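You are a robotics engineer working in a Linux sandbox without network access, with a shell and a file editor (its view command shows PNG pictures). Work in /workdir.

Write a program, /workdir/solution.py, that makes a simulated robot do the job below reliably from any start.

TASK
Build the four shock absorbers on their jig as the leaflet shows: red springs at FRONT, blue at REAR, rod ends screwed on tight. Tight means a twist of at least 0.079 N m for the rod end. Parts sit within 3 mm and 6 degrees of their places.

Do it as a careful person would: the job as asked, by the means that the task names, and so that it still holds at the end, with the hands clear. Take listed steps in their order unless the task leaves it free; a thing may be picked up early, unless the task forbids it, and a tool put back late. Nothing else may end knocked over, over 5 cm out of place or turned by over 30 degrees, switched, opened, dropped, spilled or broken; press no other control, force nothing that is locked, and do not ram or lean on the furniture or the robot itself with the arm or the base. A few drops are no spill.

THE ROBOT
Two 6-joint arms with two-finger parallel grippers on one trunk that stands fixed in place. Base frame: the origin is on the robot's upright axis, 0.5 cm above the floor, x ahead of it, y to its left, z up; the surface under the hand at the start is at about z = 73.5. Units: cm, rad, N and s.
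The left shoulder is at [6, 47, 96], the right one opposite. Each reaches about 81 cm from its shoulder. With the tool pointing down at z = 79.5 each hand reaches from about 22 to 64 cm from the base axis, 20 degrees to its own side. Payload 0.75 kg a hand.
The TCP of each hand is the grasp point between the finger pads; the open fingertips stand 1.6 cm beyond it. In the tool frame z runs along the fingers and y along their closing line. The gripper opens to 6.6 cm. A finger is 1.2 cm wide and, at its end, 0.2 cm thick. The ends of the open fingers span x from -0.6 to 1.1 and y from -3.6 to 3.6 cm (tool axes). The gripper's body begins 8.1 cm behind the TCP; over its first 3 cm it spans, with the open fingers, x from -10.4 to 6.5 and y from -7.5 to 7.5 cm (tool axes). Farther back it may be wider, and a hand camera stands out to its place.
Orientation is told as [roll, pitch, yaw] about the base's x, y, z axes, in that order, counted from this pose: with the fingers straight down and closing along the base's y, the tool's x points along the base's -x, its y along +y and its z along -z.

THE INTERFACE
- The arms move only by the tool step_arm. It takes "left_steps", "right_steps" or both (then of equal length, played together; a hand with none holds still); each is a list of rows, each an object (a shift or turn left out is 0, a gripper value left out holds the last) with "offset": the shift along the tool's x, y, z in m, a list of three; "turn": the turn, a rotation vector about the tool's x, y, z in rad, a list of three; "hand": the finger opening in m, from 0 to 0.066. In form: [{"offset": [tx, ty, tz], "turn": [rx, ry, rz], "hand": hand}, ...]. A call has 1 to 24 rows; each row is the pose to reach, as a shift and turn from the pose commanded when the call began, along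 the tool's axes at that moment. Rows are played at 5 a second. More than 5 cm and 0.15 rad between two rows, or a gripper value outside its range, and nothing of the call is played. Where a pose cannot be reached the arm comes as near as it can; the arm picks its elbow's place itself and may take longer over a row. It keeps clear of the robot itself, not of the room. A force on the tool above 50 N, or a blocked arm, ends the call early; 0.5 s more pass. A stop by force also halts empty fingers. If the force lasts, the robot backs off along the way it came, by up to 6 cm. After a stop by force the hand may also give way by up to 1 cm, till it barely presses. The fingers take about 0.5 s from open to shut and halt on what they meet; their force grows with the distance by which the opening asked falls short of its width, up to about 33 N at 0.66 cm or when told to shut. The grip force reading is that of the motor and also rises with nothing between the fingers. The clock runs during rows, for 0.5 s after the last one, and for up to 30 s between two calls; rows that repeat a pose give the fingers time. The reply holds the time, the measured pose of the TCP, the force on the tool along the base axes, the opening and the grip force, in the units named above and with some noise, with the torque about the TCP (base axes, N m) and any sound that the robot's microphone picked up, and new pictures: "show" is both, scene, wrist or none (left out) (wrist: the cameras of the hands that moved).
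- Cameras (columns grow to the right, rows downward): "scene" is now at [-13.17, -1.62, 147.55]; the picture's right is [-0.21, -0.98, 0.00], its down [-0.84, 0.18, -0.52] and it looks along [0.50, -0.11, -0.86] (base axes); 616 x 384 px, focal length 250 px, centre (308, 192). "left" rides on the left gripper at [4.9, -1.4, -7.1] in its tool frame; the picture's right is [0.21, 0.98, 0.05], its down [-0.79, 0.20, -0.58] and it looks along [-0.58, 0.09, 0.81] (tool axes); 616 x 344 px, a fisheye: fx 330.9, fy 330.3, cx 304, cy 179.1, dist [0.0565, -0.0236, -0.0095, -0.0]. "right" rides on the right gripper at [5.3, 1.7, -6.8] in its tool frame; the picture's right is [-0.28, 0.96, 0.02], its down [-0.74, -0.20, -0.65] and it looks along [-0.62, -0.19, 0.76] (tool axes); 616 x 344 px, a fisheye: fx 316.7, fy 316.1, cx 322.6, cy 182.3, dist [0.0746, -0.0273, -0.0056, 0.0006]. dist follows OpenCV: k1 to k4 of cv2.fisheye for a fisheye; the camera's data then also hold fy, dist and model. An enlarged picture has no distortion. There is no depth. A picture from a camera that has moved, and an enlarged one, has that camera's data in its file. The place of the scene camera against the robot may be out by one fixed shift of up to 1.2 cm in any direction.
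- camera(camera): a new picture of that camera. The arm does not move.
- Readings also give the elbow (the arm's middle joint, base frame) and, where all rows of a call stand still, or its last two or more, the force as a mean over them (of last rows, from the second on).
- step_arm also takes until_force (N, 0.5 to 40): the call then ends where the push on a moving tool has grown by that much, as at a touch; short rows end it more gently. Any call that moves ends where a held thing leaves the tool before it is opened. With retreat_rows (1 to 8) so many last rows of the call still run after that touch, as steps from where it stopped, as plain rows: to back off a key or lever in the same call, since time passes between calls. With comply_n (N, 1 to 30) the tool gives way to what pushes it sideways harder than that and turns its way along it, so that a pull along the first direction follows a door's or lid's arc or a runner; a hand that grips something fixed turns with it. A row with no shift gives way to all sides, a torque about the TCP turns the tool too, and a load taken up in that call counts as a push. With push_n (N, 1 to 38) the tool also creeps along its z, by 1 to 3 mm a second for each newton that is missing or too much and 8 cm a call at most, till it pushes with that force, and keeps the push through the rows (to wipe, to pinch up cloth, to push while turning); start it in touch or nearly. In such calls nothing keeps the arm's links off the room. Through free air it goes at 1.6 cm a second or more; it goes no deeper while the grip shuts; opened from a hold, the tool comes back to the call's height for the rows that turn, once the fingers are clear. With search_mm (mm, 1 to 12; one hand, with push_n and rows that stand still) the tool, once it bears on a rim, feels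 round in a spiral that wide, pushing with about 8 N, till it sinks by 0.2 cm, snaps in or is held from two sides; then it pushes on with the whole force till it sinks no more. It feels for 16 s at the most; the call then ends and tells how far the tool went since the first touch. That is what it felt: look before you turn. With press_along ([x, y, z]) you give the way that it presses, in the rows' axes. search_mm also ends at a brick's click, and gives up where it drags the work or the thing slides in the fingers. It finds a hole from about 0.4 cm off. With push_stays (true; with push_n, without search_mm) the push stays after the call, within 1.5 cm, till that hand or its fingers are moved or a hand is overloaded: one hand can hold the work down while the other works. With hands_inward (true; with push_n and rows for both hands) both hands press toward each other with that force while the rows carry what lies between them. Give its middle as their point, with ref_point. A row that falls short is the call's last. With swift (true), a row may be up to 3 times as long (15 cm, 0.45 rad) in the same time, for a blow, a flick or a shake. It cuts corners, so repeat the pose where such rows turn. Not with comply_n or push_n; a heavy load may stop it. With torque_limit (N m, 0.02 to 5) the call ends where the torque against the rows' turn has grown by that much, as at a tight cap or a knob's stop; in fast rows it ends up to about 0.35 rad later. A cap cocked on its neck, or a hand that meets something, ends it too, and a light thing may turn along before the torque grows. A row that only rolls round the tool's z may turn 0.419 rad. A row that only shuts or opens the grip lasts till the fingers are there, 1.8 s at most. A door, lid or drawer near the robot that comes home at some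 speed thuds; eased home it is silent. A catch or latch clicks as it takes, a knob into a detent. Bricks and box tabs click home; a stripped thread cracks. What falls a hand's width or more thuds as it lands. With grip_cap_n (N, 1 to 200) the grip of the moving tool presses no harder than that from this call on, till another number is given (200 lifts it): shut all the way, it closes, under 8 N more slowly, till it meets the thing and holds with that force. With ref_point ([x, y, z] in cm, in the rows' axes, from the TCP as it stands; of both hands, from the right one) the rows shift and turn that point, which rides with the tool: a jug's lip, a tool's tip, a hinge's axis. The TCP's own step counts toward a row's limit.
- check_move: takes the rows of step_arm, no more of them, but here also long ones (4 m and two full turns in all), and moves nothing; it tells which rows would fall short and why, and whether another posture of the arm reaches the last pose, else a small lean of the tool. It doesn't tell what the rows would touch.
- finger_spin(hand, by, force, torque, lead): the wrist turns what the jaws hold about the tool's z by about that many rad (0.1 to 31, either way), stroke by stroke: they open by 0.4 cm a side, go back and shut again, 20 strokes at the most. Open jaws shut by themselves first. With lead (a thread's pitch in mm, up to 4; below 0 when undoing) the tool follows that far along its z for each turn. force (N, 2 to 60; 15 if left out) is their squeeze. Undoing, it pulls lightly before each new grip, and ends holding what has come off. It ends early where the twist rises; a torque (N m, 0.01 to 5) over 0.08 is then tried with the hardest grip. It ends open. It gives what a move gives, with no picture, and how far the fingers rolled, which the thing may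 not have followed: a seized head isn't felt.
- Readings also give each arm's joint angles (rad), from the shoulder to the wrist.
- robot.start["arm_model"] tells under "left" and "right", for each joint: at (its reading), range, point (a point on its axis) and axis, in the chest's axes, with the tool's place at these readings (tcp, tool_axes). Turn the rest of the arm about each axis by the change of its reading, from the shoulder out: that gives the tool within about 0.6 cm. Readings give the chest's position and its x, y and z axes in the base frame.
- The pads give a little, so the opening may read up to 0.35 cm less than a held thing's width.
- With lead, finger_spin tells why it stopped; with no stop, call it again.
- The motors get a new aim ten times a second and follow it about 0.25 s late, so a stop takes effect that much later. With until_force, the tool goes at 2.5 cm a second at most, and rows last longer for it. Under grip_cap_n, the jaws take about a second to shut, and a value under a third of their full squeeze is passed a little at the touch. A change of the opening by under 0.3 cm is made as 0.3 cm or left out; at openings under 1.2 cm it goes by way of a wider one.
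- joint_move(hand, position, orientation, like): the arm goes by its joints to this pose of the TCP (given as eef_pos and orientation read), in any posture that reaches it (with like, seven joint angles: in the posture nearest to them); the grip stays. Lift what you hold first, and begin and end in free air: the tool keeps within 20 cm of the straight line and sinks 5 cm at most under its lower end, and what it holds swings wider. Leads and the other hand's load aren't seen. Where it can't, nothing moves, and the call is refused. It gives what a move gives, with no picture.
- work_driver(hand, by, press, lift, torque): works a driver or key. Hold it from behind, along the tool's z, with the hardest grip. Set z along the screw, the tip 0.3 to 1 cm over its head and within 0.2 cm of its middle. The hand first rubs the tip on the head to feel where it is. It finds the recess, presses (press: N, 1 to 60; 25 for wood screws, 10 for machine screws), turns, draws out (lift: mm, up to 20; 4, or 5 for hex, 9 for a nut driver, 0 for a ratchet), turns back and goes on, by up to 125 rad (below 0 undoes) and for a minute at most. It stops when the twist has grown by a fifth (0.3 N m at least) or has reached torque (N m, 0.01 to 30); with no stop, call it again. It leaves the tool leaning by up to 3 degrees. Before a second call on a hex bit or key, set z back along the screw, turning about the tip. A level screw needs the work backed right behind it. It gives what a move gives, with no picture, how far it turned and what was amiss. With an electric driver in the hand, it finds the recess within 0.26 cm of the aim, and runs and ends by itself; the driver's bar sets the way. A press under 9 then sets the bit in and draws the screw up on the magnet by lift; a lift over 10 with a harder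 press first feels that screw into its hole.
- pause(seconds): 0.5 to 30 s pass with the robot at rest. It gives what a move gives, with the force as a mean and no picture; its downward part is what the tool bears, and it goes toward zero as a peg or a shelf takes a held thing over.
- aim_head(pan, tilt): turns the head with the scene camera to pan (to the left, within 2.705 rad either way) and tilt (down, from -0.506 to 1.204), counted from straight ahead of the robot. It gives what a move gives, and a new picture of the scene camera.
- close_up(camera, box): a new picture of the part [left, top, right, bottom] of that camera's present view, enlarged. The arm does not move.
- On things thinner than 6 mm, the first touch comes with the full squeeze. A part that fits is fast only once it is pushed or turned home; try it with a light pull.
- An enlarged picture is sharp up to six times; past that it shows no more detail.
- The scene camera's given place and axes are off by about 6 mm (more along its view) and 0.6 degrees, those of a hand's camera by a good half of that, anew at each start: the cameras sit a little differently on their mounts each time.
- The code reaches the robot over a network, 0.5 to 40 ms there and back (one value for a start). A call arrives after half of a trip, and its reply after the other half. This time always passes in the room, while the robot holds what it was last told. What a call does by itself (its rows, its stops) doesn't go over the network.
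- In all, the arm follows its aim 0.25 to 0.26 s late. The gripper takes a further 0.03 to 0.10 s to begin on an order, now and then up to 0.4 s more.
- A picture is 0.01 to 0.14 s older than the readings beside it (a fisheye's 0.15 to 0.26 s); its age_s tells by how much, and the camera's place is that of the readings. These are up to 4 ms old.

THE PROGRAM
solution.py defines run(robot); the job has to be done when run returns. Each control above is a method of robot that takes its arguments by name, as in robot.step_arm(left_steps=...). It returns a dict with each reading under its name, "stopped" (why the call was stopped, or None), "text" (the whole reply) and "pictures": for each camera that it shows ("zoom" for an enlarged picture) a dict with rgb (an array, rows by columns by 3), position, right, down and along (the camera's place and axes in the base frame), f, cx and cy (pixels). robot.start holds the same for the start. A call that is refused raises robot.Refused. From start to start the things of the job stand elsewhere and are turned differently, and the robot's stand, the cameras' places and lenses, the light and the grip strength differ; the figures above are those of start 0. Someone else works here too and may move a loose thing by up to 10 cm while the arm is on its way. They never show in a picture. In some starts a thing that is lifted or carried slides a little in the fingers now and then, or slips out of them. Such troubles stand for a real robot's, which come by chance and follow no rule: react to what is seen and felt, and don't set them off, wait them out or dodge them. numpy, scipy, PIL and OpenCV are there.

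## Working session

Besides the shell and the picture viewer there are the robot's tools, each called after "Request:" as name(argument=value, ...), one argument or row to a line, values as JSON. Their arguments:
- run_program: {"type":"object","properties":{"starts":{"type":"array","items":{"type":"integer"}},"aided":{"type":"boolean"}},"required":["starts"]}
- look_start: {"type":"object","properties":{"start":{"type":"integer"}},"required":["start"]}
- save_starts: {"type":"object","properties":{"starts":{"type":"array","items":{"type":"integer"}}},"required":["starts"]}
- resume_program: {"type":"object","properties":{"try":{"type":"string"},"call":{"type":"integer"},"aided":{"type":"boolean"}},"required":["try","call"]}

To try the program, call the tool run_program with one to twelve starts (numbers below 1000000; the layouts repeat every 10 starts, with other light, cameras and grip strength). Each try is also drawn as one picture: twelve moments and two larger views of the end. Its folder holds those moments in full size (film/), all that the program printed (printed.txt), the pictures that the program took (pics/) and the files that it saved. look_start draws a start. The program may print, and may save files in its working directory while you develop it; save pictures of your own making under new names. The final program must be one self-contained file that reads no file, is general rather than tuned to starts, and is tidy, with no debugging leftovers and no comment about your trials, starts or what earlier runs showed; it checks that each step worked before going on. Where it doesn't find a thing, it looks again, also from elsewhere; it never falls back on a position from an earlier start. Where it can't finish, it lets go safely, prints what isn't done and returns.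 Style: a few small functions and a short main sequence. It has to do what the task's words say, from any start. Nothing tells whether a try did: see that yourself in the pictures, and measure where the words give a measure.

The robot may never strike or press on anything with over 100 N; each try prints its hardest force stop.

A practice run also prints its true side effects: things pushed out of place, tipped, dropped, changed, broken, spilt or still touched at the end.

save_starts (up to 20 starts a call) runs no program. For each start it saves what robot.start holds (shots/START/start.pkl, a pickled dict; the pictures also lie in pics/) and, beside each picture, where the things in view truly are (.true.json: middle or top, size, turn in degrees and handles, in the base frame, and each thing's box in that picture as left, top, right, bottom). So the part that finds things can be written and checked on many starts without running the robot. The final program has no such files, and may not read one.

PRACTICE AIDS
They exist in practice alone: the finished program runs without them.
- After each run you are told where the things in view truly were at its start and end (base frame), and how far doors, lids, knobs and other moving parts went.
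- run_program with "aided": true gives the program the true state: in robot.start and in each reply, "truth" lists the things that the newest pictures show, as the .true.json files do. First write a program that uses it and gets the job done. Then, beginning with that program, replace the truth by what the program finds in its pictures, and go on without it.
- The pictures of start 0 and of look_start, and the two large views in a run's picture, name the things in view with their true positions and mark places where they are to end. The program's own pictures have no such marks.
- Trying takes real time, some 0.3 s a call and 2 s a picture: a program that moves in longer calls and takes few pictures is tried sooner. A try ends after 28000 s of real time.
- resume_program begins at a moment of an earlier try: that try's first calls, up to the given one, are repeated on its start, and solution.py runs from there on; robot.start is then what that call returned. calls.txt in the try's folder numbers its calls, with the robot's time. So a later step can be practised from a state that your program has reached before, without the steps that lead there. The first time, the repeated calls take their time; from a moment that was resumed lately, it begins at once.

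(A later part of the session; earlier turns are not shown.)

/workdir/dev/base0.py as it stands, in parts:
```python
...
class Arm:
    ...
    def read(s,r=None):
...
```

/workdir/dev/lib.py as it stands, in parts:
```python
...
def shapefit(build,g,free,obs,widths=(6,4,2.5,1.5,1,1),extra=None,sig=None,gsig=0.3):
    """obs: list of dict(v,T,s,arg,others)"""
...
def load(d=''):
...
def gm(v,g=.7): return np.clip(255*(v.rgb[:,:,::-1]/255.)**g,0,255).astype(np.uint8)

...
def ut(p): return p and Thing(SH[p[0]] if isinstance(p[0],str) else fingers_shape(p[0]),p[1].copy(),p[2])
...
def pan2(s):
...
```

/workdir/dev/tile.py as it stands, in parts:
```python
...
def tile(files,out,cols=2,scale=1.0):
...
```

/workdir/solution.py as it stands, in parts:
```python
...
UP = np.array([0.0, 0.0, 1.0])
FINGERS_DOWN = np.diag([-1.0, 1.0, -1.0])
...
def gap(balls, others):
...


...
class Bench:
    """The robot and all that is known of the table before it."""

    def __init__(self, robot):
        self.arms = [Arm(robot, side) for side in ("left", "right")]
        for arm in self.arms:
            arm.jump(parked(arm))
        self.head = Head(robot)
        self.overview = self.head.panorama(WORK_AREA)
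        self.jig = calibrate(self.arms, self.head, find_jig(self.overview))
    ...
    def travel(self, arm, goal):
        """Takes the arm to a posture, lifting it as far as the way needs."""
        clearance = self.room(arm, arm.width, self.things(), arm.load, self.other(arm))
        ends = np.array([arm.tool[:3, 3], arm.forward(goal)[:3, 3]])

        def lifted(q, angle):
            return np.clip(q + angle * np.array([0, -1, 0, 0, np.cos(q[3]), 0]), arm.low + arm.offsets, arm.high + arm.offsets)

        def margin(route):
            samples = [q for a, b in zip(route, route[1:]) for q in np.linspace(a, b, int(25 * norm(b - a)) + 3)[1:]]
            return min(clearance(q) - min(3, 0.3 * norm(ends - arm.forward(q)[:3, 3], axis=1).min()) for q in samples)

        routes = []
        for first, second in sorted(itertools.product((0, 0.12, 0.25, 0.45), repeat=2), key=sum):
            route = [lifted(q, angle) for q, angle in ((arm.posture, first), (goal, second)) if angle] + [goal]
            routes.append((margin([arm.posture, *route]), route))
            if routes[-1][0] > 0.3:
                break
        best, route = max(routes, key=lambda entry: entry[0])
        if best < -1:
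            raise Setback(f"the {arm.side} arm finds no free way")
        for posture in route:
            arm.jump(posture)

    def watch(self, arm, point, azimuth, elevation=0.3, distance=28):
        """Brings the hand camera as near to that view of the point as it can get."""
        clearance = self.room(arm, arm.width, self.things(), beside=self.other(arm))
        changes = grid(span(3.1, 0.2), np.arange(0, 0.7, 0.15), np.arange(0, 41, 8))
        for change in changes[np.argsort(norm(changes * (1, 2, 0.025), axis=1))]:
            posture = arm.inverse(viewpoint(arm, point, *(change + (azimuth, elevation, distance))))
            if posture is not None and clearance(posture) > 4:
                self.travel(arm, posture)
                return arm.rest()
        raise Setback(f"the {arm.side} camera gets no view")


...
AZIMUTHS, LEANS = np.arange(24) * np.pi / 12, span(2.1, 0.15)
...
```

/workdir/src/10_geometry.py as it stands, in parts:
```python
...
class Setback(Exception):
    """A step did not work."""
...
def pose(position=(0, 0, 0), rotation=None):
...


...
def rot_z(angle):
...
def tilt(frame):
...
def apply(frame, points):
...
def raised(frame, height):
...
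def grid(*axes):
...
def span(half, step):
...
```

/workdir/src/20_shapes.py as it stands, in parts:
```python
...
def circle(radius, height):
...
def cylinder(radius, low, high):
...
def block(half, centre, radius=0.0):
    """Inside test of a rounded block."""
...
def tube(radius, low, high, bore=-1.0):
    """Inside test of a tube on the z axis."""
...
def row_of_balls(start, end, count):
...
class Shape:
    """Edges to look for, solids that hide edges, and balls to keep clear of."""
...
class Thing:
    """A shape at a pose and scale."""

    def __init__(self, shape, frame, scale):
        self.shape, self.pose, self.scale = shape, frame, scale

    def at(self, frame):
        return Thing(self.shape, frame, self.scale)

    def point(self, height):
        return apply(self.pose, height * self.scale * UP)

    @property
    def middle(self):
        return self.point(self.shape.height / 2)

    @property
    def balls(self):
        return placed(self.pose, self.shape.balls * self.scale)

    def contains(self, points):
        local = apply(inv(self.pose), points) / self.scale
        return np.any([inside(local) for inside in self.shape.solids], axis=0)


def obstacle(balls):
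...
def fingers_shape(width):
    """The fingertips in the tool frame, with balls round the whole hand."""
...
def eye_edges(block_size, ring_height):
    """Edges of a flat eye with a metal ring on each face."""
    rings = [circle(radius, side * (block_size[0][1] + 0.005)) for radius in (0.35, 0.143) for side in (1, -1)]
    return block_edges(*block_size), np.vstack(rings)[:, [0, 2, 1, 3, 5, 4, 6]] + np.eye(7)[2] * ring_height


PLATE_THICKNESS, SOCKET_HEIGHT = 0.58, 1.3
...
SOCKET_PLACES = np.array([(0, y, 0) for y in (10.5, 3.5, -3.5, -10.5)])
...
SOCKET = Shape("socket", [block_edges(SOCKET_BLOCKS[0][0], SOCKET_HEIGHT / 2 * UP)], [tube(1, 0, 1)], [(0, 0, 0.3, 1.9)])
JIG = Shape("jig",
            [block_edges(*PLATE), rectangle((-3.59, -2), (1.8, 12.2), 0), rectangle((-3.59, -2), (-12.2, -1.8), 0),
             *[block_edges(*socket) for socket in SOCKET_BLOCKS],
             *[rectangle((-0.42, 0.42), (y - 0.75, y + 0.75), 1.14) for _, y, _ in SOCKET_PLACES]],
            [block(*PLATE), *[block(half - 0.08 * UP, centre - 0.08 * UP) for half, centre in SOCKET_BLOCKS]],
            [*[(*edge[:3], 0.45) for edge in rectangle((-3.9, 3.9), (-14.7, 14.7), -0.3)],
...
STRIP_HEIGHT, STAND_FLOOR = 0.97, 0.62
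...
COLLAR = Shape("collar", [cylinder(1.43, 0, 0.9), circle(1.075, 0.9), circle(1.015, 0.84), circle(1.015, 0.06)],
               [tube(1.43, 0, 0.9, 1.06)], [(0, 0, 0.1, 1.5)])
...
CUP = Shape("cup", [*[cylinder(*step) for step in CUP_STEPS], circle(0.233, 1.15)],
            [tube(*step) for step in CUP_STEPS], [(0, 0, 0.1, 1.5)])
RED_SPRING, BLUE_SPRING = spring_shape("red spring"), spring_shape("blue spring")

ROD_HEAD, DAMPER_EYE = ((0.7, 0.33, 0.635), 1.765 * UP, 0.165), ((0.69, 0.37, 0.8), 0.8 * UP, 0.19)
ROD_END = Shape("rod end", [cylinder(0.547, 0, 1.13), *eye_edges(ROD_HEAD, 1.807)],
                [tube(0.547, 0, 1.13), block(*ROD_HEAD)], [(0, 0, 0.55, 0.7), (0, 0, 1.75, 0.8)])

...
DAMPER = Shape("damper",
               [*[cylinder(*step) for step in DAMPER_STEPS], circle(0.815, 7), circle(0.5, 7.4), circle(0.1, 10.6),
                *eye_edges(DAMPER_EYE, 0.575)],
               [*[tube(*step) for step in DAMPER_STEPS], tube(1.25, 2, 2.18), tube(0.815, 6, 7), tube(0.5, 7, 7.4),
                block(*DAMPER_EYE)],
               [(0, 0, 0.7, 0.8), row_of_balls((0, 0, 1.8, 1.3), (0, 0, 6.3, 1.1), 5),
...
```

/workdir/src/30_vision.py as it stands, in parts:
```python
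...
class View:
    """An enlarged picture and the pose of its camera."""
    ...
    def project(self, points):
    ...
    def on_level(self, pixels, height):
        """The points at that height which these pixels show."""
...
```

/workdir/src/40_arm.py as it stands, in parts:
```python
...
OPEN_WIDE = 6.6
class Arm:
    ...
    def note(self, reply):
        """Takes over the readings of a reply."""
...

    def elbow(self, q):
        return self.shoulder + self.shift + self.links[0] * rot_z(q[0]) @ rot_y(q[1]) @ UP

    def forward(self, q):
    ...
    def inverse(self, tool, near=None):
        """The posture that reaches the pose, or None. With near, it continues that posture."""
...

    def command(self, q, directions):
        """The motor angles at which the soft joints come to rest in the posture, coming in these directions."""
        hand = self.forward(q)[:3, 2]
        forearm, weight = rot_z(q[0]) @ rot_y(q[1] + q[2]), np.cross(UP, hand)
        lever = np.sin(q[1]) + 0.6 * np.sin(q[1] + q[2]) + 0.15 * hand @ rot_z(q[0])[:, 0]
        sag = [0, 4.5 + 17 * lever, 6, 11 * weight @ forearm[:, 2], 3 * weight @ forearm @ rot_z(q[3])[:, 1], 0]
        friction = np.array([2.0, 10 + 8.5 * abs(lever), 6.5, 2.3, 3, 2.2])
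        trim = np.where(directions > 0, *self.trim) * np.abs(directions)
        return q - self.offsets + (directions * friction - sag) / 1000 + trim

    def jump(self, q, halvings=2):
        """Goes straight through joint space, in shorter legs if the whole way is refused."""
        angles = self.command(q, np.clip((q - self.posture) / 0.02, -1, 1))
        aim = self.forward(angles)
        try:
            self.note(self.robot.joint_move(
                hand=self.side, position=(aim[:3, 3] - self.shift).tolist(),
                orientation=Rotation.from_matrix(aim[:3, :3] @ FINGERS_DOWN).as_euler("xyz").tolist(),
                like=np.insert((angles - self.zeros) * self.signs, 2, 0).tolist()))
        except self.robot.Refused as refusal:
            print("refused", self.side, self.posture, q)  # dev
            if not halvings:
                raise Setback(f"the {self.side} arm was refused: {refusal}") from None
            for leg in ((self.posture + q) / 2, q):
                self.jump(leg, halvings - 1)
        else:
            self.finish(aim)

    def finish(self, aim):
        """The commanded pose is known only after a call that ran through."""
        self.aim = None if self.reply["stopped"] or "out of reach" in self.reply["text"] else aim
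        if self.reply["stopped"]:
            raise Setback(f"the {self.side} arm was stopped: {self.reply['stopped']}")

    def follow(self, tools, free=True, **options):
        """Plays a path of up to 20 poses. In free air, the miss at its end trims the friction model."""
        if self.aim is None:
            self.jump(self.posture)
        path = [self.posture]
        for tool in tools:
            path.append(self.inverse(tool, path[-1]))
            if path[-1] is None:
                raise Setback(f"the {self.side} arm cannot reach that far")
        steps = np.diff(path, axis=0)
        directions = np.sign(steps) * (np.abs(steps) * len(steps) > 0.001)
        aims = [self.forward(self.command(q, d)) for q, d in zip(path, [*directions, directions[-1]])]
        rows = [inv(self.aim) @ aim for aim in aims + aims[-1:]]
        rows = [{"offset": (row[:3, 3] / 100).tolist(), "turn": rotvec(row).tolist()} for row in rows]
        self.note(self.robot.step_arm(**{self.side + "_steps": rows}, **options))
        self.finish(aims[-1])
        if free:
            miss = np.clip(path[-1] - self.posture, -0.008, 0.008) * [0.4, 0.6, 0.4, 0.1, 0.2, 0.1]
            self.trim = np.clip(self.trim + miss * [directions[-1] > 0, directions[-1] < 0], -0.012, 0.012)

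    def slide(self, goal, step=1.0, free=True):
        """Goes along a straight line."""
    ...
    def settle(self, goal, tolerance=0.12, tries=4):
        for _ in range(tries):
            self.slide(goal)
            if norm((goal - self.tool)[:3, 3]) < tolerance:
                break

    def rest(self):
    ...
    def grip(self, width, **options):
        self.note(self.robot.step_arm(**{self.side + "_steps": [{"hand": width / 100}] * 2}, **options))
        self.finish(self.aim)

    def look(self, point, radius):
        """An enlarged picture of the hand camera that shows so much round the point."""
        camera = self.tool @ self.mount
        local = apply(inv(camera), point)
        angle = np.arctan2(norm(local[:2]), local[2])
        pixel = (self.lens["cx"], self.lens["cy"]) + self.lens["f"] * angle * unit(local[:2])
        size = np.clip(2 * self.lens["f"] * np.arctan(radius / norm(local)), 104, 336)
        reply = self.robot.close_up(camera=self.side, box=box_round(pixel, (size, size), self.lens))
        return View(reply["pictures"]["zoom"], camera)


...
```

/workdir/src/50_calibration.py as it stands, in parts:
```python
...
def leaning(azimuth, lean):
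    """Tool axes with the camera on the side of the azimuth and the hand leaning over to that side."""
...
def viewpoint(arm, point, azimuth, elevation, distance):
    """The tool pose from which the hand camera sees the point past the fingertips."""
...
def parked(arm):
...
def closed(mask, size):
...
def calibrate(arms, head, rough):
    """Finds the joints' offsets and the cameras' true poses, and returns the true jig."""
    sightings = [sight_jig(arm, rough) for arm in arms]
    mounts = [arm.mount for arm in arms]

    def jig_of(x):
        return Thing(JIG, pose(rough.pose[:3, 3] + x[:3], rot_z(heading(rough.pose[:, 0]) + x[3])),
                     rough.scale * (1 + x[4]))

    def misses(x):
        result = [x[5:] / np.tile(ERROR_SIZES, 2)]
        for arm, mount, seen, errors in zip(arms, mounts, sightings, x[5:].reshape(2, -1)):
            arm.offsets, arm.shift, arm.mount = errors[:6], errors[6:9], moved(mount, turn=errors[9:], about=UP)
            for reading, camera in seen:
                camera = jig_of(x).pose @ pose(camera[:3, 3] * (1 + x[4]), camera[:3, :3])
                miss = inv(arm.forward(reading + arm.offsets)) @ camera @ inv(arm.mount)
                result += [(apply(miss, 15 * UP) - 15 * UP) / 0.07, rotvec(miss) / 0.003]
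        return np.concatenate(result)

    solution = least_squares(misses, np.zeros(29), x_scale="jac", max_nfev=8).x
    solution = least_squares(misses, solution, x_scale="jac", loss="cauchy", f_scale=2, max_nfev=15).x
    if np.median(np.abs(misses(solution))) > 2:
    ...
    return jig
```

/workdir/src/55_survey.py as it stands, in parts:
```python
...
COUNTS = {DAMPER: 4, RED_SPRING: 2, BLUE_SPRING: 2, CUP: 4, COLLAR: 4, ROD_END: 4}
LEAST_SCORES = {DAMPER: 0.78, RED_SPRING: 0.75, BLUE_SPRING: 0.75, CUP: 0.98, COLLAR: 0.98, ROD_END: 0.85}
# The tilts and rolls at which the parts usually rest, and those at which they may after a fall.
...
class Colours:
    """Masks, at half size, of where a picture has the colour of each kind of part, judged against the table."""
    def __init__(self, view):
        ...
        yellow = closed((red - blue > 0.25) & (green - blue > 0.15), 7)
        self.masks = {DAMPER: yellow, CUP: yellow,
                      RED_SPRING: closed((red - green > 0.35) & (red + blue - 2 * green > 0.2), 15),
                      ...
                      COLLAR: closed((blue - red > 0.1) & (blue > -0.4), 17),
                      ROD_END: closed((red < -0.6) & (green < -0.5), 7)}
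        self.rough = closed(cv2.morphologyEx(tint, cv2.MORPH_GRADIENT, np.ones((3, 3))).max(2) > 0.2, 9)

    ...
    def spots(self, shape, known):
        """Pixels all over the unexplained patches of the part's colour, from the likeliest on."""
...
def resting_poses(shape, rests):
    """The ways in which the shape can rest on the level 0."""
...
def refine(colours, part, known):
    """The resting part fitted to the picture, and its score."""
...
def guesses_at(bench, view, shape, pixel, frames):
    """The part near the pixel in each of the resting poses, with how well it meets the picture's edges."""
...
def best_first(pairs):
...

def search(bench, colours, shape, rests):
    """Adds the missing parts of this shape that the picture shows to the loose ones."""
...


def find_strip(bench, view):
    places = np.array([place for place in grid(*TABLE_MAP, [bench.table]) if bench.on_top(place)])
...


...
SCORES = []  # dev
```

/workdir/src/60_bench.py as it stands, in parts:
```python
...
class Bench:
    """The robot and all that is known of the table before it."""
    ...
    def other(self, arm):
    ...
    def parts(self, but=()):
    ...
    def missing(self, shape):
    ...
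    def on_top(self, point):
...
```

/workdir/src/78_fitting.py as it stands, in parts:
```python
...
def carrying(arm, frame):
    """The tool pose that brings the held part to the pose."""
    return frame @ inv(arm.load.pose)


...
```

View /workdir/dev/a.png

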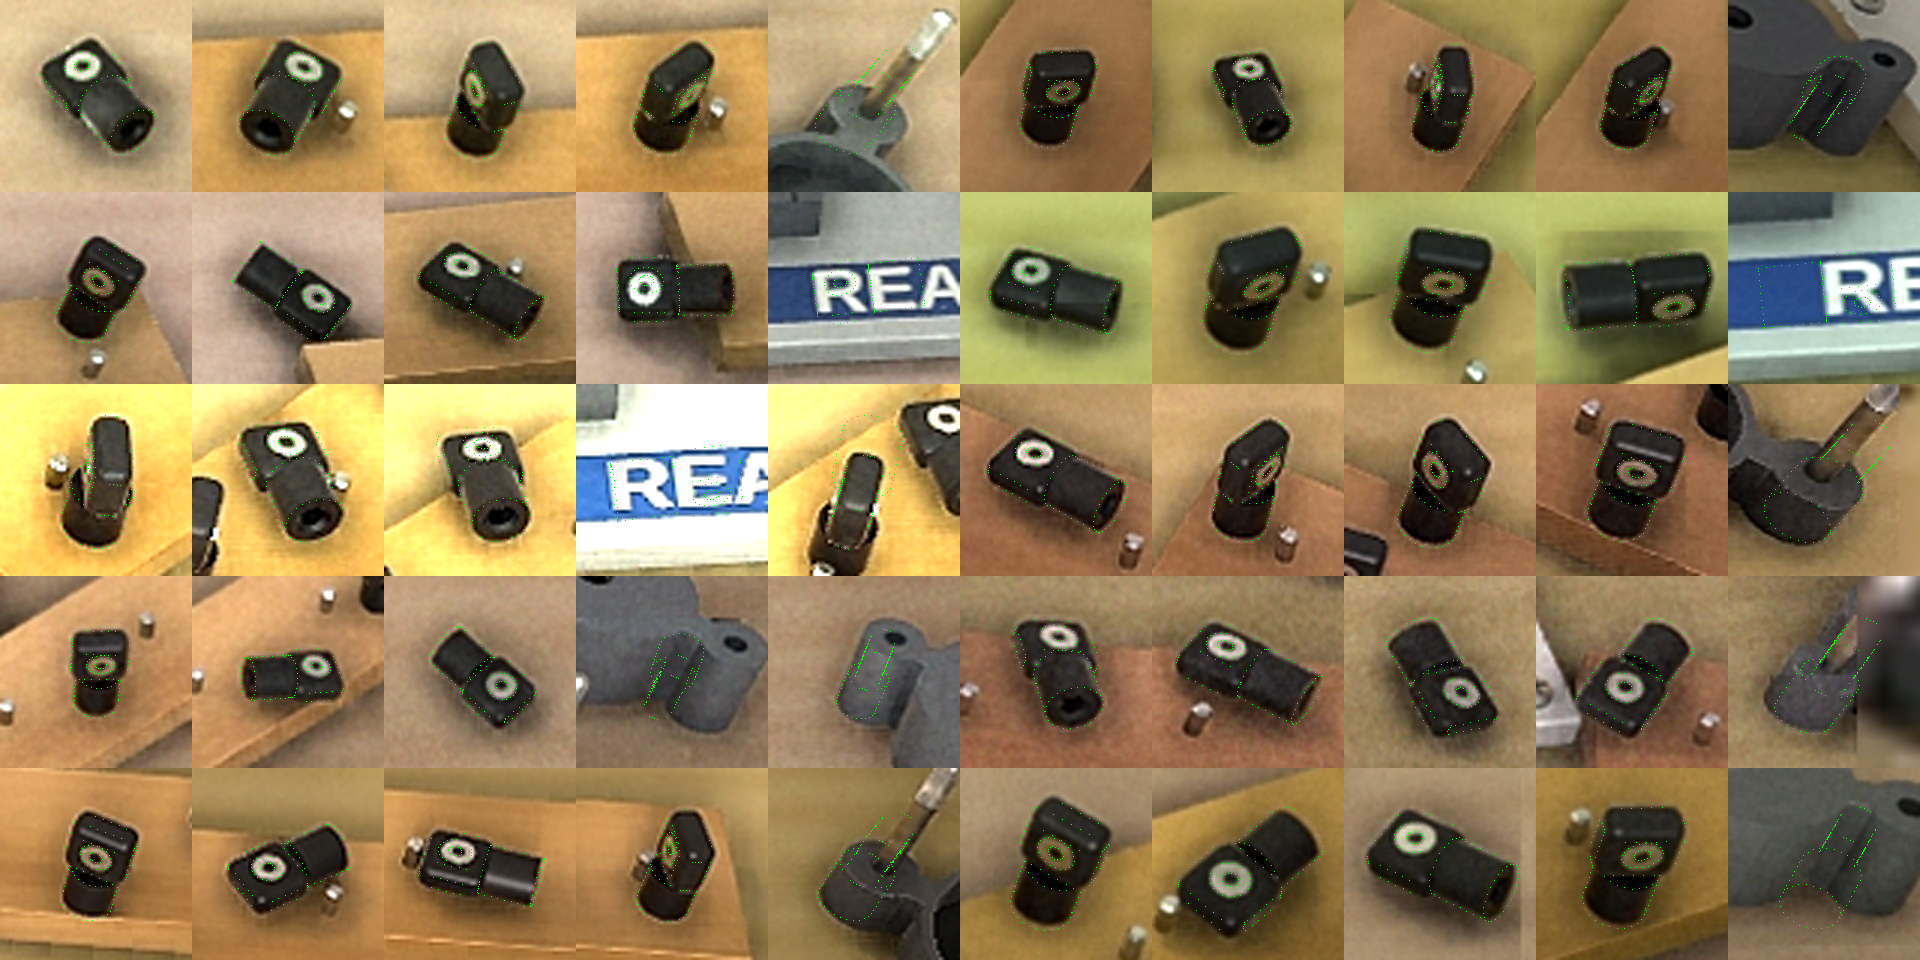

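```bash
cd /workdir/dev; cat >> lib.py <<'E'
def world(s):
    w=pickle.load(open('/workdir/dev/worlds.pkl','rb'))[s]; b=Bench.__new__(Bench); b.table=w['table']; b.jig=Thing(JIG,*w['jig']); b.scale=b.jig.scale; b.top=w['top']
    b.loose=[ut(t) for t in w['loose']]; b.strips=[ut(t) for t in w['strips']]; b.fixtures=[obstacle(w['wall'])]; b.clutter=obstacle(w['clutter']); b.stacks=[[],[],[],[]]; return b
E
cat > t.py <<'E'
from lib import *
ims=[]
for s,shape,P in ((5,CUP,(60.8,-35.7)),(8,CUP,(61,-40)),(4,ROD_END,(41,-29.5)),(6,ROD_END,(55,-23.5))):
    v,jig,z,T=pan2(s); b=world(s); b.loose=[p for p in b.loose if list(COUNTS).index(p.shape)<list(COUNTS).index(shape)]; c=Colours(v); u=v.project(np.array([*P,z+1]))
    px=[p for p in c.spots(shape,b.parts()) if b.on_top(v.on_level(p,z+2)[0])]; fr=list(resting_poses(shape,USUAL_RESTS[shape]))
    print(s,len(px))
    for i,p in enumerate(px):
        if norm(p-u)<35:
            G=best_first(guesses_at(b,v,shape,p,fr))[:4]; print(i,p-u,[(round(q,2),round(tilt(g.pose),1),round(refine(c,g,[])[1],2)) for g,q in G])
    u=u.astype(int); ims+=[cv2.resize(gm(v)[u[1]-60:u[1]+60,u[0]-60:u[0]+60],(360,360)),cv2.resize(np.dstack([c.masks[shape]*255]*3)[u[1]//2-30:u[1]//2+30,u[0]//2-30:u[0]//2+30],(360,360))]
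tile(ims,'a.png',4)
E
timeout 200 python3 t.py | sed 's/np.float..//g'
```

```text
5 122
0 [15.866  8.046] [((0.66), (0.0), (1.34)), ((0.64), (3.1), (1.16))]
32 [-4.134  4.046] [((0.66), (0.0), (1.34)), ((0.64), (3.1), (1.16))]
56 [19.866 28.046] [((0.6), (3.1), (1.16)), ((0.55), (0.0), (1.34))]
8 134
1 [-5.741  4.118] [((0.64), (3.1), (1.11)), ((0.64), (0.0), (1.31))]
53 [-25.741   0.118] [((0.64), (3.1), (1.09)), ((0.63), (0.0), (1.31))]
4 113
29 [-10.383 -11.186] [((0.64), (1.5), (1.05)), ((0.64), (0.0), (1.07)), ((0.59), (0.0), (1.04)), ((0.55), (1.7), (0.76))]
6 65
11 [-28.174  14.449] [((0.53), (1.7), (1.07)), ((0.53), (1.7), (1.09)), ((0.47), (1.5), (0.87)), ((0.47), (1.7), (0.91))]
29 [  3.826 -21.551] [((0.58), (0.0), (0.98)), ((0.57), (0.0), (1.01)), ((0.53), (0.0), (0.94)), ((0.52), (0.0), (1.01))]
```

```bash
cd /workdir; python3 - <<'E'
s=open('src/55_survey.py').read()
s=s.replace('''        self.masks = {DAMPER: yellow,''','''        dark = closed((red < -0.5) & (green < -0.4) & (blue - red < 1), 7)
        _, labels, stats, _ = cv2.connectedComponentsWithStats(dark)
        self.masks = {DAMPER: yellow,''').replace("ROD_END: closed((red < -0.6) & (green < -0.5), 7)}","ROD_END: dark * (stats[labels, cv2.CC_STAT_AREA] < 1200)}")
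a=s.index('def search('); b=s.index('def find_strip')
s=s[:a]+'''def distinct(found, known, least):
    """The finds with at least that score, the best first, that keep out of each other and of the known parts."""
    parts = []
    for part, score in best_first(found):
        if score > least and all(gap(part.balls, other.balls) > -0.7 for other in known + parts):
            parts.append(part)
    return parts


def search(bench, colours, shape, rests):
    """Adds the missing parts of this shape that the picture shows to the loose ones."""
    view, frames, known, found = colours.view, list(resting_poses(shape, rests)), bench.parts(), []
    sockets = [Thing(SOCKET, bench.jig.pose @ pose(place * bench.scale), bench.scale) for place in SOCKET_PLACES]
    pixels = [pixel for pixel in colours.spots(shape, known + sockets)
              if bench.on_top(view.on_level(pixel, bench.table + 2)[0])]
    for pixel in pixels[:25 + 100 // len(frames)]:
        guesses = best_first(guesses_at(bench, view, shape, pixel, frames))[:5]
        found += [refine(colours, part, known) for part, _ in guesses]
        if len(distinct(found, known, LEAST_SCORES[shape] + 0.12)) >= bench.missing(shape):
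            break
    SCORES.extend((p, dict(found)[p]) for p in distinct(found, known, 0))  # dev
    bench.loose += distinct(found, known, LEAST_SCORES[shape])[:bench.missing(shape)]


'''+s[b:]
s=s.replace('{DAMPER: 0.78, RED_SPRING: 0.75, BLUE_SPRING: 0.75, CUP: 0.98, COLLAR: 0.98, ROD_END: 0.85}','{DAMPER: 0.76, RED_SPRING: 0.72, BLUE_SPRING: 0.72, CUP: 0.98, COLLAR: 0.92, ROD_END: 0.82}')
open('src/55_survey.py','w').write(s)
E
cd dev; timeout 500 python3 sv2.py | grep -v strip
```

```text
== 0 4.6 [0, 0, 0, 0, 0, 0] err 0.3 206 210
101 100 99 96 54 | 105 105 | 104 103 | 133 131 131 127 | 119 114 114 110 | 112 110 106 103
== 1 5.3 [0, 0, 0, 0, 0, 0] err 0.5 174 270
91 89 86 85 55 | 106 105 47 | 92 91 | 131 130 127 123 | 127 124 123 120 31 | 114 111 105 102 58
== 2 14.2 [0, 0, 0, 0, 0, 1] err 0.35 164 270
95 93 88 88 75 | 106 105 | 100 96 | 137 136 132 129 | 116 116 109 105 | 110 102 60 60 59
== 3 7.2 [0, 0, 0, 0, 0, 0] err 0.14 168 230
91 88 87 87 71 | 105 97 | 103 99 42 | 136 133 133 129 | 120 120 117 116 51 | 107 107 103 97
== 4 4.5 [0, 0, 0, 0, 0, 0] err 0.21 187 280
108 107 104 97 59 | 107 102 | 105 101 | 130 127 126 121 | 129 126 125 118 49 | 107 106 105 101
== 5 15.3 [0, 0, 0, 0, 0, 1] err 0.42 200 300
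98 97 95 94 56 | 107 106 | 104 97 | 139 139 133 133 50 | 120 120 118 112 50 | 107 106 76 67 65
== 6 5.1 [0, 0, 0, 0, 0, 0] err 0.52 315 350
94 90 89 85 64 | 102 97 40 | 104 98 | 136 132 131 129 | 118 113 112 111 | 111 105 105 100 73
== 7 3.9 [0, 0, 0, 0, 0, 0] err 0.42 59 210
101 98 95 88 38 | 106 102 58 | 101 99 | 132 127 121 120 | 121 118 113 106 | 107 99 99 94
== 8 4.5 [0, 0, 0, 0, 0, 0] err 0.32 198 270
97 91 91 90 61 | 102 101 | 104 102 | 134 133 130 126 | 129 128 126 120 | 117 107 106 106
== 9 17.2 [0, 0, 0, 0, 0, 0] err 0.4 187 320
98 97 94 90 72 | 103 100 | 102 101 | 132 131 130 128 | 117 113 113 112 | 106 99 98 63 61
```

View /workdir/dev/a.png

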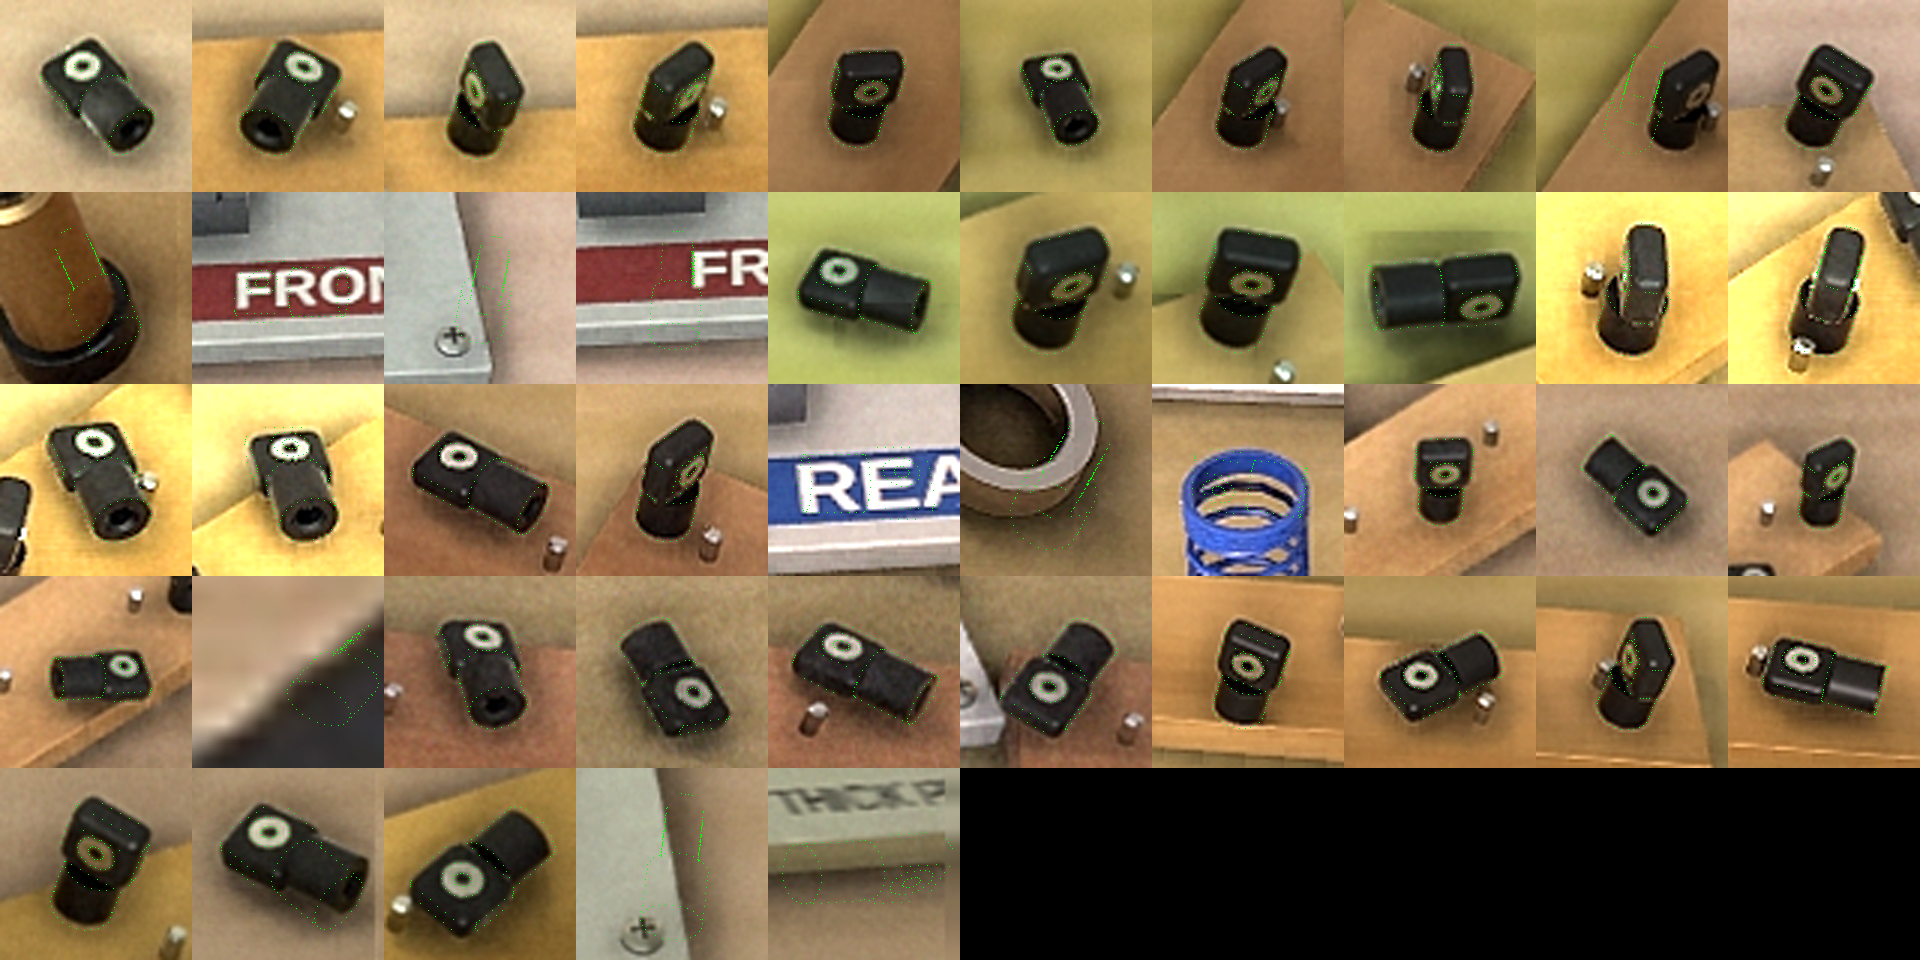

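```bash
cd /workdir; sed -i 's/dark = closed((red < -0.5) \& (green < -0.4) \& (blue - red < 1), 7)/dark = closed((green < -0.4) \& (2 * red - blue < -0.8) \& (blue - red < 1), 7)/' src/55_survey.py; cd dev; timeout 500 python3 sv2.py | grep -v strip | awk -F'|' '{print $NF}'; cat > sf7.py <<'E'
from lib import *
def build(g,arg=None):
    H=((g[0],g[1],(g[3]-g[2])/2),(g[3]+g[2])/2*UP,g[4])
    return Shape('rod end',[cylinder(g[5],0,g[2]),circle(g[7],0),*eye_edges(H,g[6])],[tube(g[5],0,g[2]),block(*H)],[(0,0,0,0)])
obs=[]
for s in range(10):
    v,*_=pan2(s); b=world(s)
    for p in b.loose:
        if p.shape is ROD_END:
            u=v.project(p.middle).astype(int)-50; w=View(dict(rgb=v.rgb[u[1]:u[1]+100,u[0]:u[0]+100].copy(),f=v.focal,cx=v.centre[0]-u[0],cy=v.centre[1]-u[1]),v.camera); w.noise=v.noise
            obs.append(dict(v=w,T=p.pose,s=p.scale))
g=[.7,.33,1.13,2.4,.165,.547,1.807,.29]
print(shapefit(build,g,range(8),obs,widths=(2,1.5,1,1,1),sig=[1,1,.001,.01,.01,.1],gsig=.1),np.mean([o['q'] for o in obs]))
E
timeout 300 python3 sf7.py
```

```text
== 0 5.3 [0, 0, 0, 0, 0, 0] err 0.3 206 210
 110 103 95 91 80
== 1 5.2 [0, 0, 0, 0, 0, 0] err 0.5 174 270
 109 107 105 103 56
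== 2 4.9 [0, 0, 0, 0, 0, 0] err 0.35 161 270
 109 106 105 96
== 3 7.4 [0, 0, 0, 0, 0, 0] err 0.14 168 230
 109 101 101 100
== 4 5.0 [0, 0, 0, 0, 0, 0] err 0.21 187 280
 106 104 104 99
== 5 5.3 [0, 0, 0, 0, 0, 0] err 0.42 199 300
 114 104 103 98 48
== 6 5.6 [0, 0, 0, 0, 0, 0] err 0.52 315 350
 106 105 104 98 73
== 7 4.1 [0, 0, 0, 0, 0, 0] err 0.42 59 210
 103 103 100 99
== 8 4.7 [0, 0, 0, 0, 0, 0] err 0.32 198 270
 111 109 106 100
== 9 5.8 [0, 0, 0, 0, 0, 0] err 0.4 187 320
 103 102 100 95
[0.675 0.346 1.018 2.384 0.24  0.52  1.711 0.303] 0.847464033447421
```

```bash
cd /workdir; cp -r src dev/src_old1; python3 - <<'E'
def sub(f,*pairs):
    s=open(f).read()
    for a,b in pairs:
        assert a in s,(f,a)
        s=s.replace(a,b)
    open(f,'w').write(s)
sub('src/20_shapes.py',('((0.7, 0.33, 0.635), 1.765 * UP, 0.165)','((0.675, 0.346, 0.69), 1.7 * UP, 0.23)'),
 ('[cylinder(0.547, 0, 1.13), *eye_edges(ROD_HEAD, 1.807)]','[cylinder(0.52, 0, 1.02), circle(0.3, 0), *eye_edges(ROD_HEAD, 1.71)]'),('tube(0.547, 0, 1.13)','tube(0.52, 0, 1.02)'),('in (0.35, 0.143)','in (0.34, 0.14)'))
sub('src/50_calibration.py',('x_scale="jac", max_nfev=8)','x_scale="jac", loss="soft_l1", f_scale=5, max_nfev=15)'))
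s=open('src/40_arm.py').read()
a=s.index('    def jump(self'); b=s.index('    def finish(')
s=s[:a]+'''    def jump(self, goal):
        """Goes straight through joint space, in legs so short that the robot takes no detour."""
        start = self.posture
        points = np.array([self.forward(q)[:3, 3] for q in np.linspace(start, goal, 9)])
        bulge = norm(points - np.linspace(points[0], points[-1], 9), axis=1).max()
        dip = points[[0, -1], 2].min() - points[:, 2].min()
        for q in np.linspace(start, goal, 2 + int(np.sqrt(max(bulge / 16, dip / 3))))[1:]:
            self.move_joints(q)

    def move_joints(self, q, halvings=2):
        angles = self.command(q, np.clip((q - self.posture) / 0.02, -1, 1))
        aim = self.forward(angles)
        try:
            self.note(self.robot.joint_move(
                hand=self.side, position=(aim[:3, 3] - self.shift).tolist(),
                orientation=Rotation.from_matrix(aim[:3, :3] @ FINGERS_DOWN).as_euler("xyz").tolist(),
                like=np.insert((angles - self.zeros) * self.signs, 2, 0).tolist()))
        except self.robot.Refused as refusal:
            print("refused", self.side, self.posture, q, refusal)  # dev
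            if not halvings:
                raise Setback(f"the {self.side} arm was refused: {refusal}") from None
            for leg in ((self.posture + q) / 2, q):
                self.move_joints(leg, halvings - 1)
        else:
            self.finish(aim)

'''+s[b:]
open('src/40_arm.py','w').write(s)
sub('src/40_arm.py',('''    def command(self''','''    def body(self, q, width):
        """The arm as an obstacle."""
        return obstacle(self.balls(q, fingers_shape(width).balls))

    def command(self'''),
('''    def elbow(self, q):''','''    @property
    def camera(self):
        return self.tool @ self.mount

    def hold(self, part):
        """Notes where the part in the fingers is."""
        self.load = part.at(inv(self.tool) @ part.pose)

    def elbow(self, q):'''),
('''        camera = self.tool @ self.mount
        local = apply(inv(camera), point)''','''        local = apply(inv(self.camera), point)'''),('["zoom"], camera)','["zoom"], self.camera)'),
('''        self.note(self.robot.step_arm(**{self.side + "_steps": rows}, **options))
        self.finish(aims[-1])
''','''        self.play(rows, aims[-1], **options)
'''),
('''        self.note(self.robot.step_arm(**{self.side + "_steps": [{"hand": width / 100}] * 2}, **options))
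        self.finish(self.aim)
''','''        self.play([{"hand": width / 100}] * 2, self.aim, **options)

    def open(self, width):
        if abs(self.width - width) > 0.3:
            self.grip(width)
'''),
('''    def follow(self''','''    def play(self, rows, aim, **options):
        try:
            self.note(self.robot.step_arm(**{self.side + "_steps": rows}, **options))
        except self.robot.Refused as refusal:
            self.aim = None
            raise Setback(f"the {self.side} arm was refused: {refusal}") from None
        self.finish(aim)

    def follow(self'''),
('''        for _ in range(tries):
            self.slide(goal)
            if norm((goal - self.tool)[:3, 3]) < tolerance:
                break
''','''        for _ in range(tries):
            self.slide(goal)
            if norm((goal - self.tool)[:3, 3]) < tolerance:
                break
'''))
E
cat > src/60_bench.py <<'E'
# ---------------------------------------------------------------- the bench and free paths

ROBOT_DECK = obstacle([*row_of_balls((15, -70, 80.5, 3), (15, 70, 80.5, 3), 47),
                       *[(6, y, z, 8) for y in (47, -47) for z in (86, 95)]])


class Bench:
    """The robot and all that is known of the table before it."""

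    def __init__(self, arms, head, jig):
        self.arms, self.head, self.jig, self.scale = arms, head, jig, jig.scale
        self.table, self.top, self.clutter = jig.point(-PLATE_THICKNESS)[2], None, obstacle([])
        self.loose, self.strips, self.fixtures = [], [], [ROBOT_DECK]
        self.stacks = [[] for _ in SOCKET_PLACES]

    def other(self, arm):
        return self.arms[arm is self.arms[0]]

    def parts(self, but=()):
        return [part for part in itertools.chain(self.loose, *self.stacks) if part not in but]

    def things(self, but=()):
        return [self.jig, self.clutter, *self.strips, *self.fixtures, *self.parts(but)]

    def missing(self, shape):
        return COUNTS[shape] - sum(part.shape is shape for part in self.parts() + [a.load for a in self.arms if a.load])

    def on_top(self, point):
        row, column = (int(2 * (x - axis[0]) + 0.5) for x, axis in zip(point, TABLE_MAP))
        return 0 <= row < self.top.shape[0] and 0 <= column < self.top.shape[1] and self.top[row, column]

    def floor(self, point):
        """The height of what a part rests on there."""
        for thing, height in (self.jig, PLATE_THICKNESS), *((strip, STRIP_HEIGHT) for strip in self.strips):
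            if thing.contains(np.array([*point[:2], self.table + 0.3])):
                return self.table + height * self.scale
        return self.table

    def room(self, arm, width, things, load=None):
        """A function that tells how much of the wanted room the arm has in a posture. Fingertips need least."""
        obstacles, hand = np.vstack([thing.balls for thing in things]), fingers_shape(width).balls
        obstacles = obstacles[norm(obstacles[:, :3] - arm.shoulder, axis=1) < 88]
        if load is not None:
            hand = np.vstack([hand, load.balls])

        def clearance(q, extra=0.0):
            balls = arm.balls(q, hand)
            centres, radii = balls[:, :3], balls[:, 3]
            beside = (cdist(centres, obstacles[:, :3]) - obstacles[:, 3]).min(1)
            below = centres[:, 2] - self.table + 0.5 * (radii < 0.7)
            return np.min((np.minimum(beside, below) - radii) / (extra + 0.35 + 0.5 * np.minimum(radii, 2)))
        return clearance

    def travel(self, arm, goal):
        """Takes the arm to a posture, lifting it as far as the way needs."""
        other = self.other(arm)
        things = [*self.things(), other.body(other.posture, other.width), *([other.held] if other.load else [])]
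        room, ends = self.room(arm, arm.width, things, arm.load), np.array([arm.tool, arm.forward(goal)])[:, :3, 3]

        def lifted(q, angle):
            return np.clip(q + angle * np.array([0, -1, 0, 0, np.cos(q[3]), 0]) - arm.offsets, arm.low, arm.high) + arm.offsets

        def margin(route):
            postures = [q for a, b in zip(route, route[1:]) for q in np.linspace(a, b, int(20 * norm(b - a)) + 4)]
            distances = [norm(ends - arm.forward(q)[:3, 3], axis=1).min() for q in postures]
            return min(room(q, min(3.5, 0.2 * far)) for q, far in zip(postures[1:], distances[1:]))

        routes = []
        for first, second in sorted(itertools.product((0, 0.12, 0.25, 0.45), repeat=2), key=sum):
            route = [lifted(q, angle) for q, angle in ((arm.posture, first), (goal, second)) if angle] + [goal]
            routes.append((route, margin([arm.posture, *route])))
            if routes[-1][1] >= min(1, room(goal)):
                break
        route, best = best_first(routes)[0]
        if best < 0.6: print("  narrow way", arm.side, round(best, 2), SPY.n)  # dev
        if best < 0:
            raise Setback(f"the {arm.side} arm finds no free way")
        for posture in route:
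            arm.jump(posture)

    def park(self, arm):
        if norm(arm.posture - parked(arm)) > 0.1:
            self.travel(arm, parked(arm))

    def go(self, arm, tool):
        """Travels to a pose, sending the other arm away if it is idle and near."""
        goal, other = arm.inverse(tool), self.other(arm)
        if goal is None:
            raise Setback(f"the {arm.side} arm cannot reach that far")
        way = np.vstack([arm.body(q, arm.width).balls for q in np.linspace(arm.posture, goal, 6)[1:]])
        if other.load is None and gap(way, other.body(other.posture, other.width).balls) < 7:
            self.park(other)
        self.travel(arm, goal)

    def watch(self, arm, point, wanted, postures):
        """Brings the hand camera as near as it can to a view (azimuth, elevation, distance) of the point,
        out of the way of the other arm in these postures."""
        other = self.other(arm)
        bodies = [other.body(q, other.width + 1.5) for q in postures]
        room = self.room(arm, OPEN_WIDE, self.things() + bodies)
        screens = np.vstack([thing.balls for thing in self.parts() + bodies[:1]])
        screens = screens[norm((screens[:, :3] - point)[:, :2], axis=1) > 3.5]
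        changes = grid(span(3.1, 0.2), np.arange(0, 0.7, 0.15), np.arange(0, 41, 8))
        drawbacks = norm([np.tan(changes[:, 0]), 0.2 * changes[:, 0], 2 * changes[:, 1], 0.025 * changes[:, 2]], axis=0)
        for change in changes[np.argsort(drawbacks)]:
            tool = viewpoint(arm, point, *(change + wanted))
            posture, ray = arm.inverse(tool), row_of_balls((*point, 1.4), (*(tool @ arm.mount)[:3, 3], 0.5), 20)
            if posture is not None and gap(ray, screens) > 0 and room(posture, 3) > 1:
                arm.open(OPEN_WIDE)
                self.travel(arm, posture)
                if np.min(drawbacks[np.all(changes == change, 1)]) > 1: print("  watch", change)  # dev
                return arm.rest()
        raise Setback(f"the {arm.side} camera gets no view")


E
cat > src/70_grasps.py <<'E'
# ---------------------------------------------------------------- choosing grasps
# A grasp pinches a part on its axis. It is an azimuth, a lean and a height in the part's frame.

LEANS = span(3.0, 0.15)
# For each kind of part: its width, how far the fingertips reach past the pinch, and the heights to pinch it at.
WIDTHS = {DAMPER: 2.0, COLLAR: 2.86, RED_SPRING: 2.6, BLUE_SPRING: 2.6, CUP: 2.8, ROD_END: 1.35}
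BITES = {DAMPER: 0.7, COLLAR: 0.3, RED_SPRING: 0.7, BLUE_SPRING: 0.7, CUP: 0.35, ROD_END: 0.35}
PINCHES = {DAMPER: (6.1, 3.2), COLLAR: (0.45,), RED_SPRING: (3.4, 0.9), BLUE_SPRING: (3.4, 0.9), CUP: (0.55,),
           ROD_END: (1.85, 0.4)}


def opening(part):
    return WIDTHS[part.shape] * part.scale + (0.9 if part.shape is ROD_END else 1.3)


def backed(tool, distance):
    return tool @ pose(-distance * UP)


def spun(frame, angle):
    return frame @ pose(rotation=rot_z(angle))


def hand_at(part, azimuth, lean, height):
    """The tool pose of a grasp."""
    axes = part.pose[:3, :3] @ leaning(azimuth, lean)
    return pose(part.point(height) - axes @ (0.35 - 0.3 * axes[2, 0], 0, 1.6 - BITES[part.shape]), axes)


def carrying(arm, frame):
    """The tool pose that brings the held part to the pose."""
    return frame @ inv(arm.load.pose)


def penalty(margin):
    return max(1 / margin - 1, 0) if margin > 0 else np.inf


def strains(arm, room, tools):
    """For each pose of a path, how hard it is: 0 unless near a joint's limit, a straight wrist or an obstacle."""
    q = None
    for tool in tools:
        q = arm.inverse(tool, q)
        if q is None:
            yield np.inf
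            return
        angles = q - arm.offsets
        yield (penalty(np.minimum(angles - arm.low, arm.high - angles).min() / 0.2 - 0.2)
               + penalty(min(abs(q[4]), abs(angles[4])) / 0.25 - 0.8) + penalty(room(q)))


def strain(arm, room, tools):
    worst = 0
    for value in strains(arm, room, tools):
        worst = max(worst, value)
        if worst == np.inf:
            break
    return worst


def approach(tool):
    return [tool, backed(tool, 6), backed(tool, 3), raised(tool, 3)]


def grasp_costs(arm, room, part, height, wishes=0.0, path=approach, level=0.14):
    """The wishes for each azimuth and lean, plus the strain of the path there. A slight lean is best."""
    costs = np.zeros((len(AZIMUTHS), len(LEANS))) + wishes
    for i, j in np.argwhere(costs < np.inf):
        tool = hand_at(part, AZIMUTHS[i], LEANS[j], height)
        if tool[2, 2] > 0.2 or abs(tool[2, 1]) > level:
            costs[i, j] = np.inf
        else:
            costs[i, j] += strain(arm, room, path(tool)) + 0.6 * abs(np.arctan2(-tool[2, 0], -tool[2, 2]) - 0.4)
    return costs


def cheapest(costs, height):
    """The least cost and its grasp."""
    i, j = np.unravel_index(costs.argmin(), costs.shape)
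    return costs[i, j], (AZIMUTHS[i], LEANS[j], height)


def slant(shape, height):
    """The cost of each azimuth: a rod end's head is taken by its faces, else by its narrow sides."""
    if shape is not ROD_END or height < 1:
        return 0.0
    return np.tile([0, 0.5, 2, np.inf, np.inf, np.inf, 1, np.inf, np.inf, np.inf, 2, 0.5], 2)[:, None]


def plan_pick(bench, arm, part, wishes, height, things=None):
    """The cost and the grasp for picking up a loose part."""
    if norm(part.middle - arm.shoulder) > sum(arm.links):
        return np.inf, None
    room = bench.room(arm, opening(part), things or bench.things([part]))
    return cheapest(grasp_costs(arm, room, part, height, wishes + slant(part.shape, height)), height)


E
```

```text
(no output)
```

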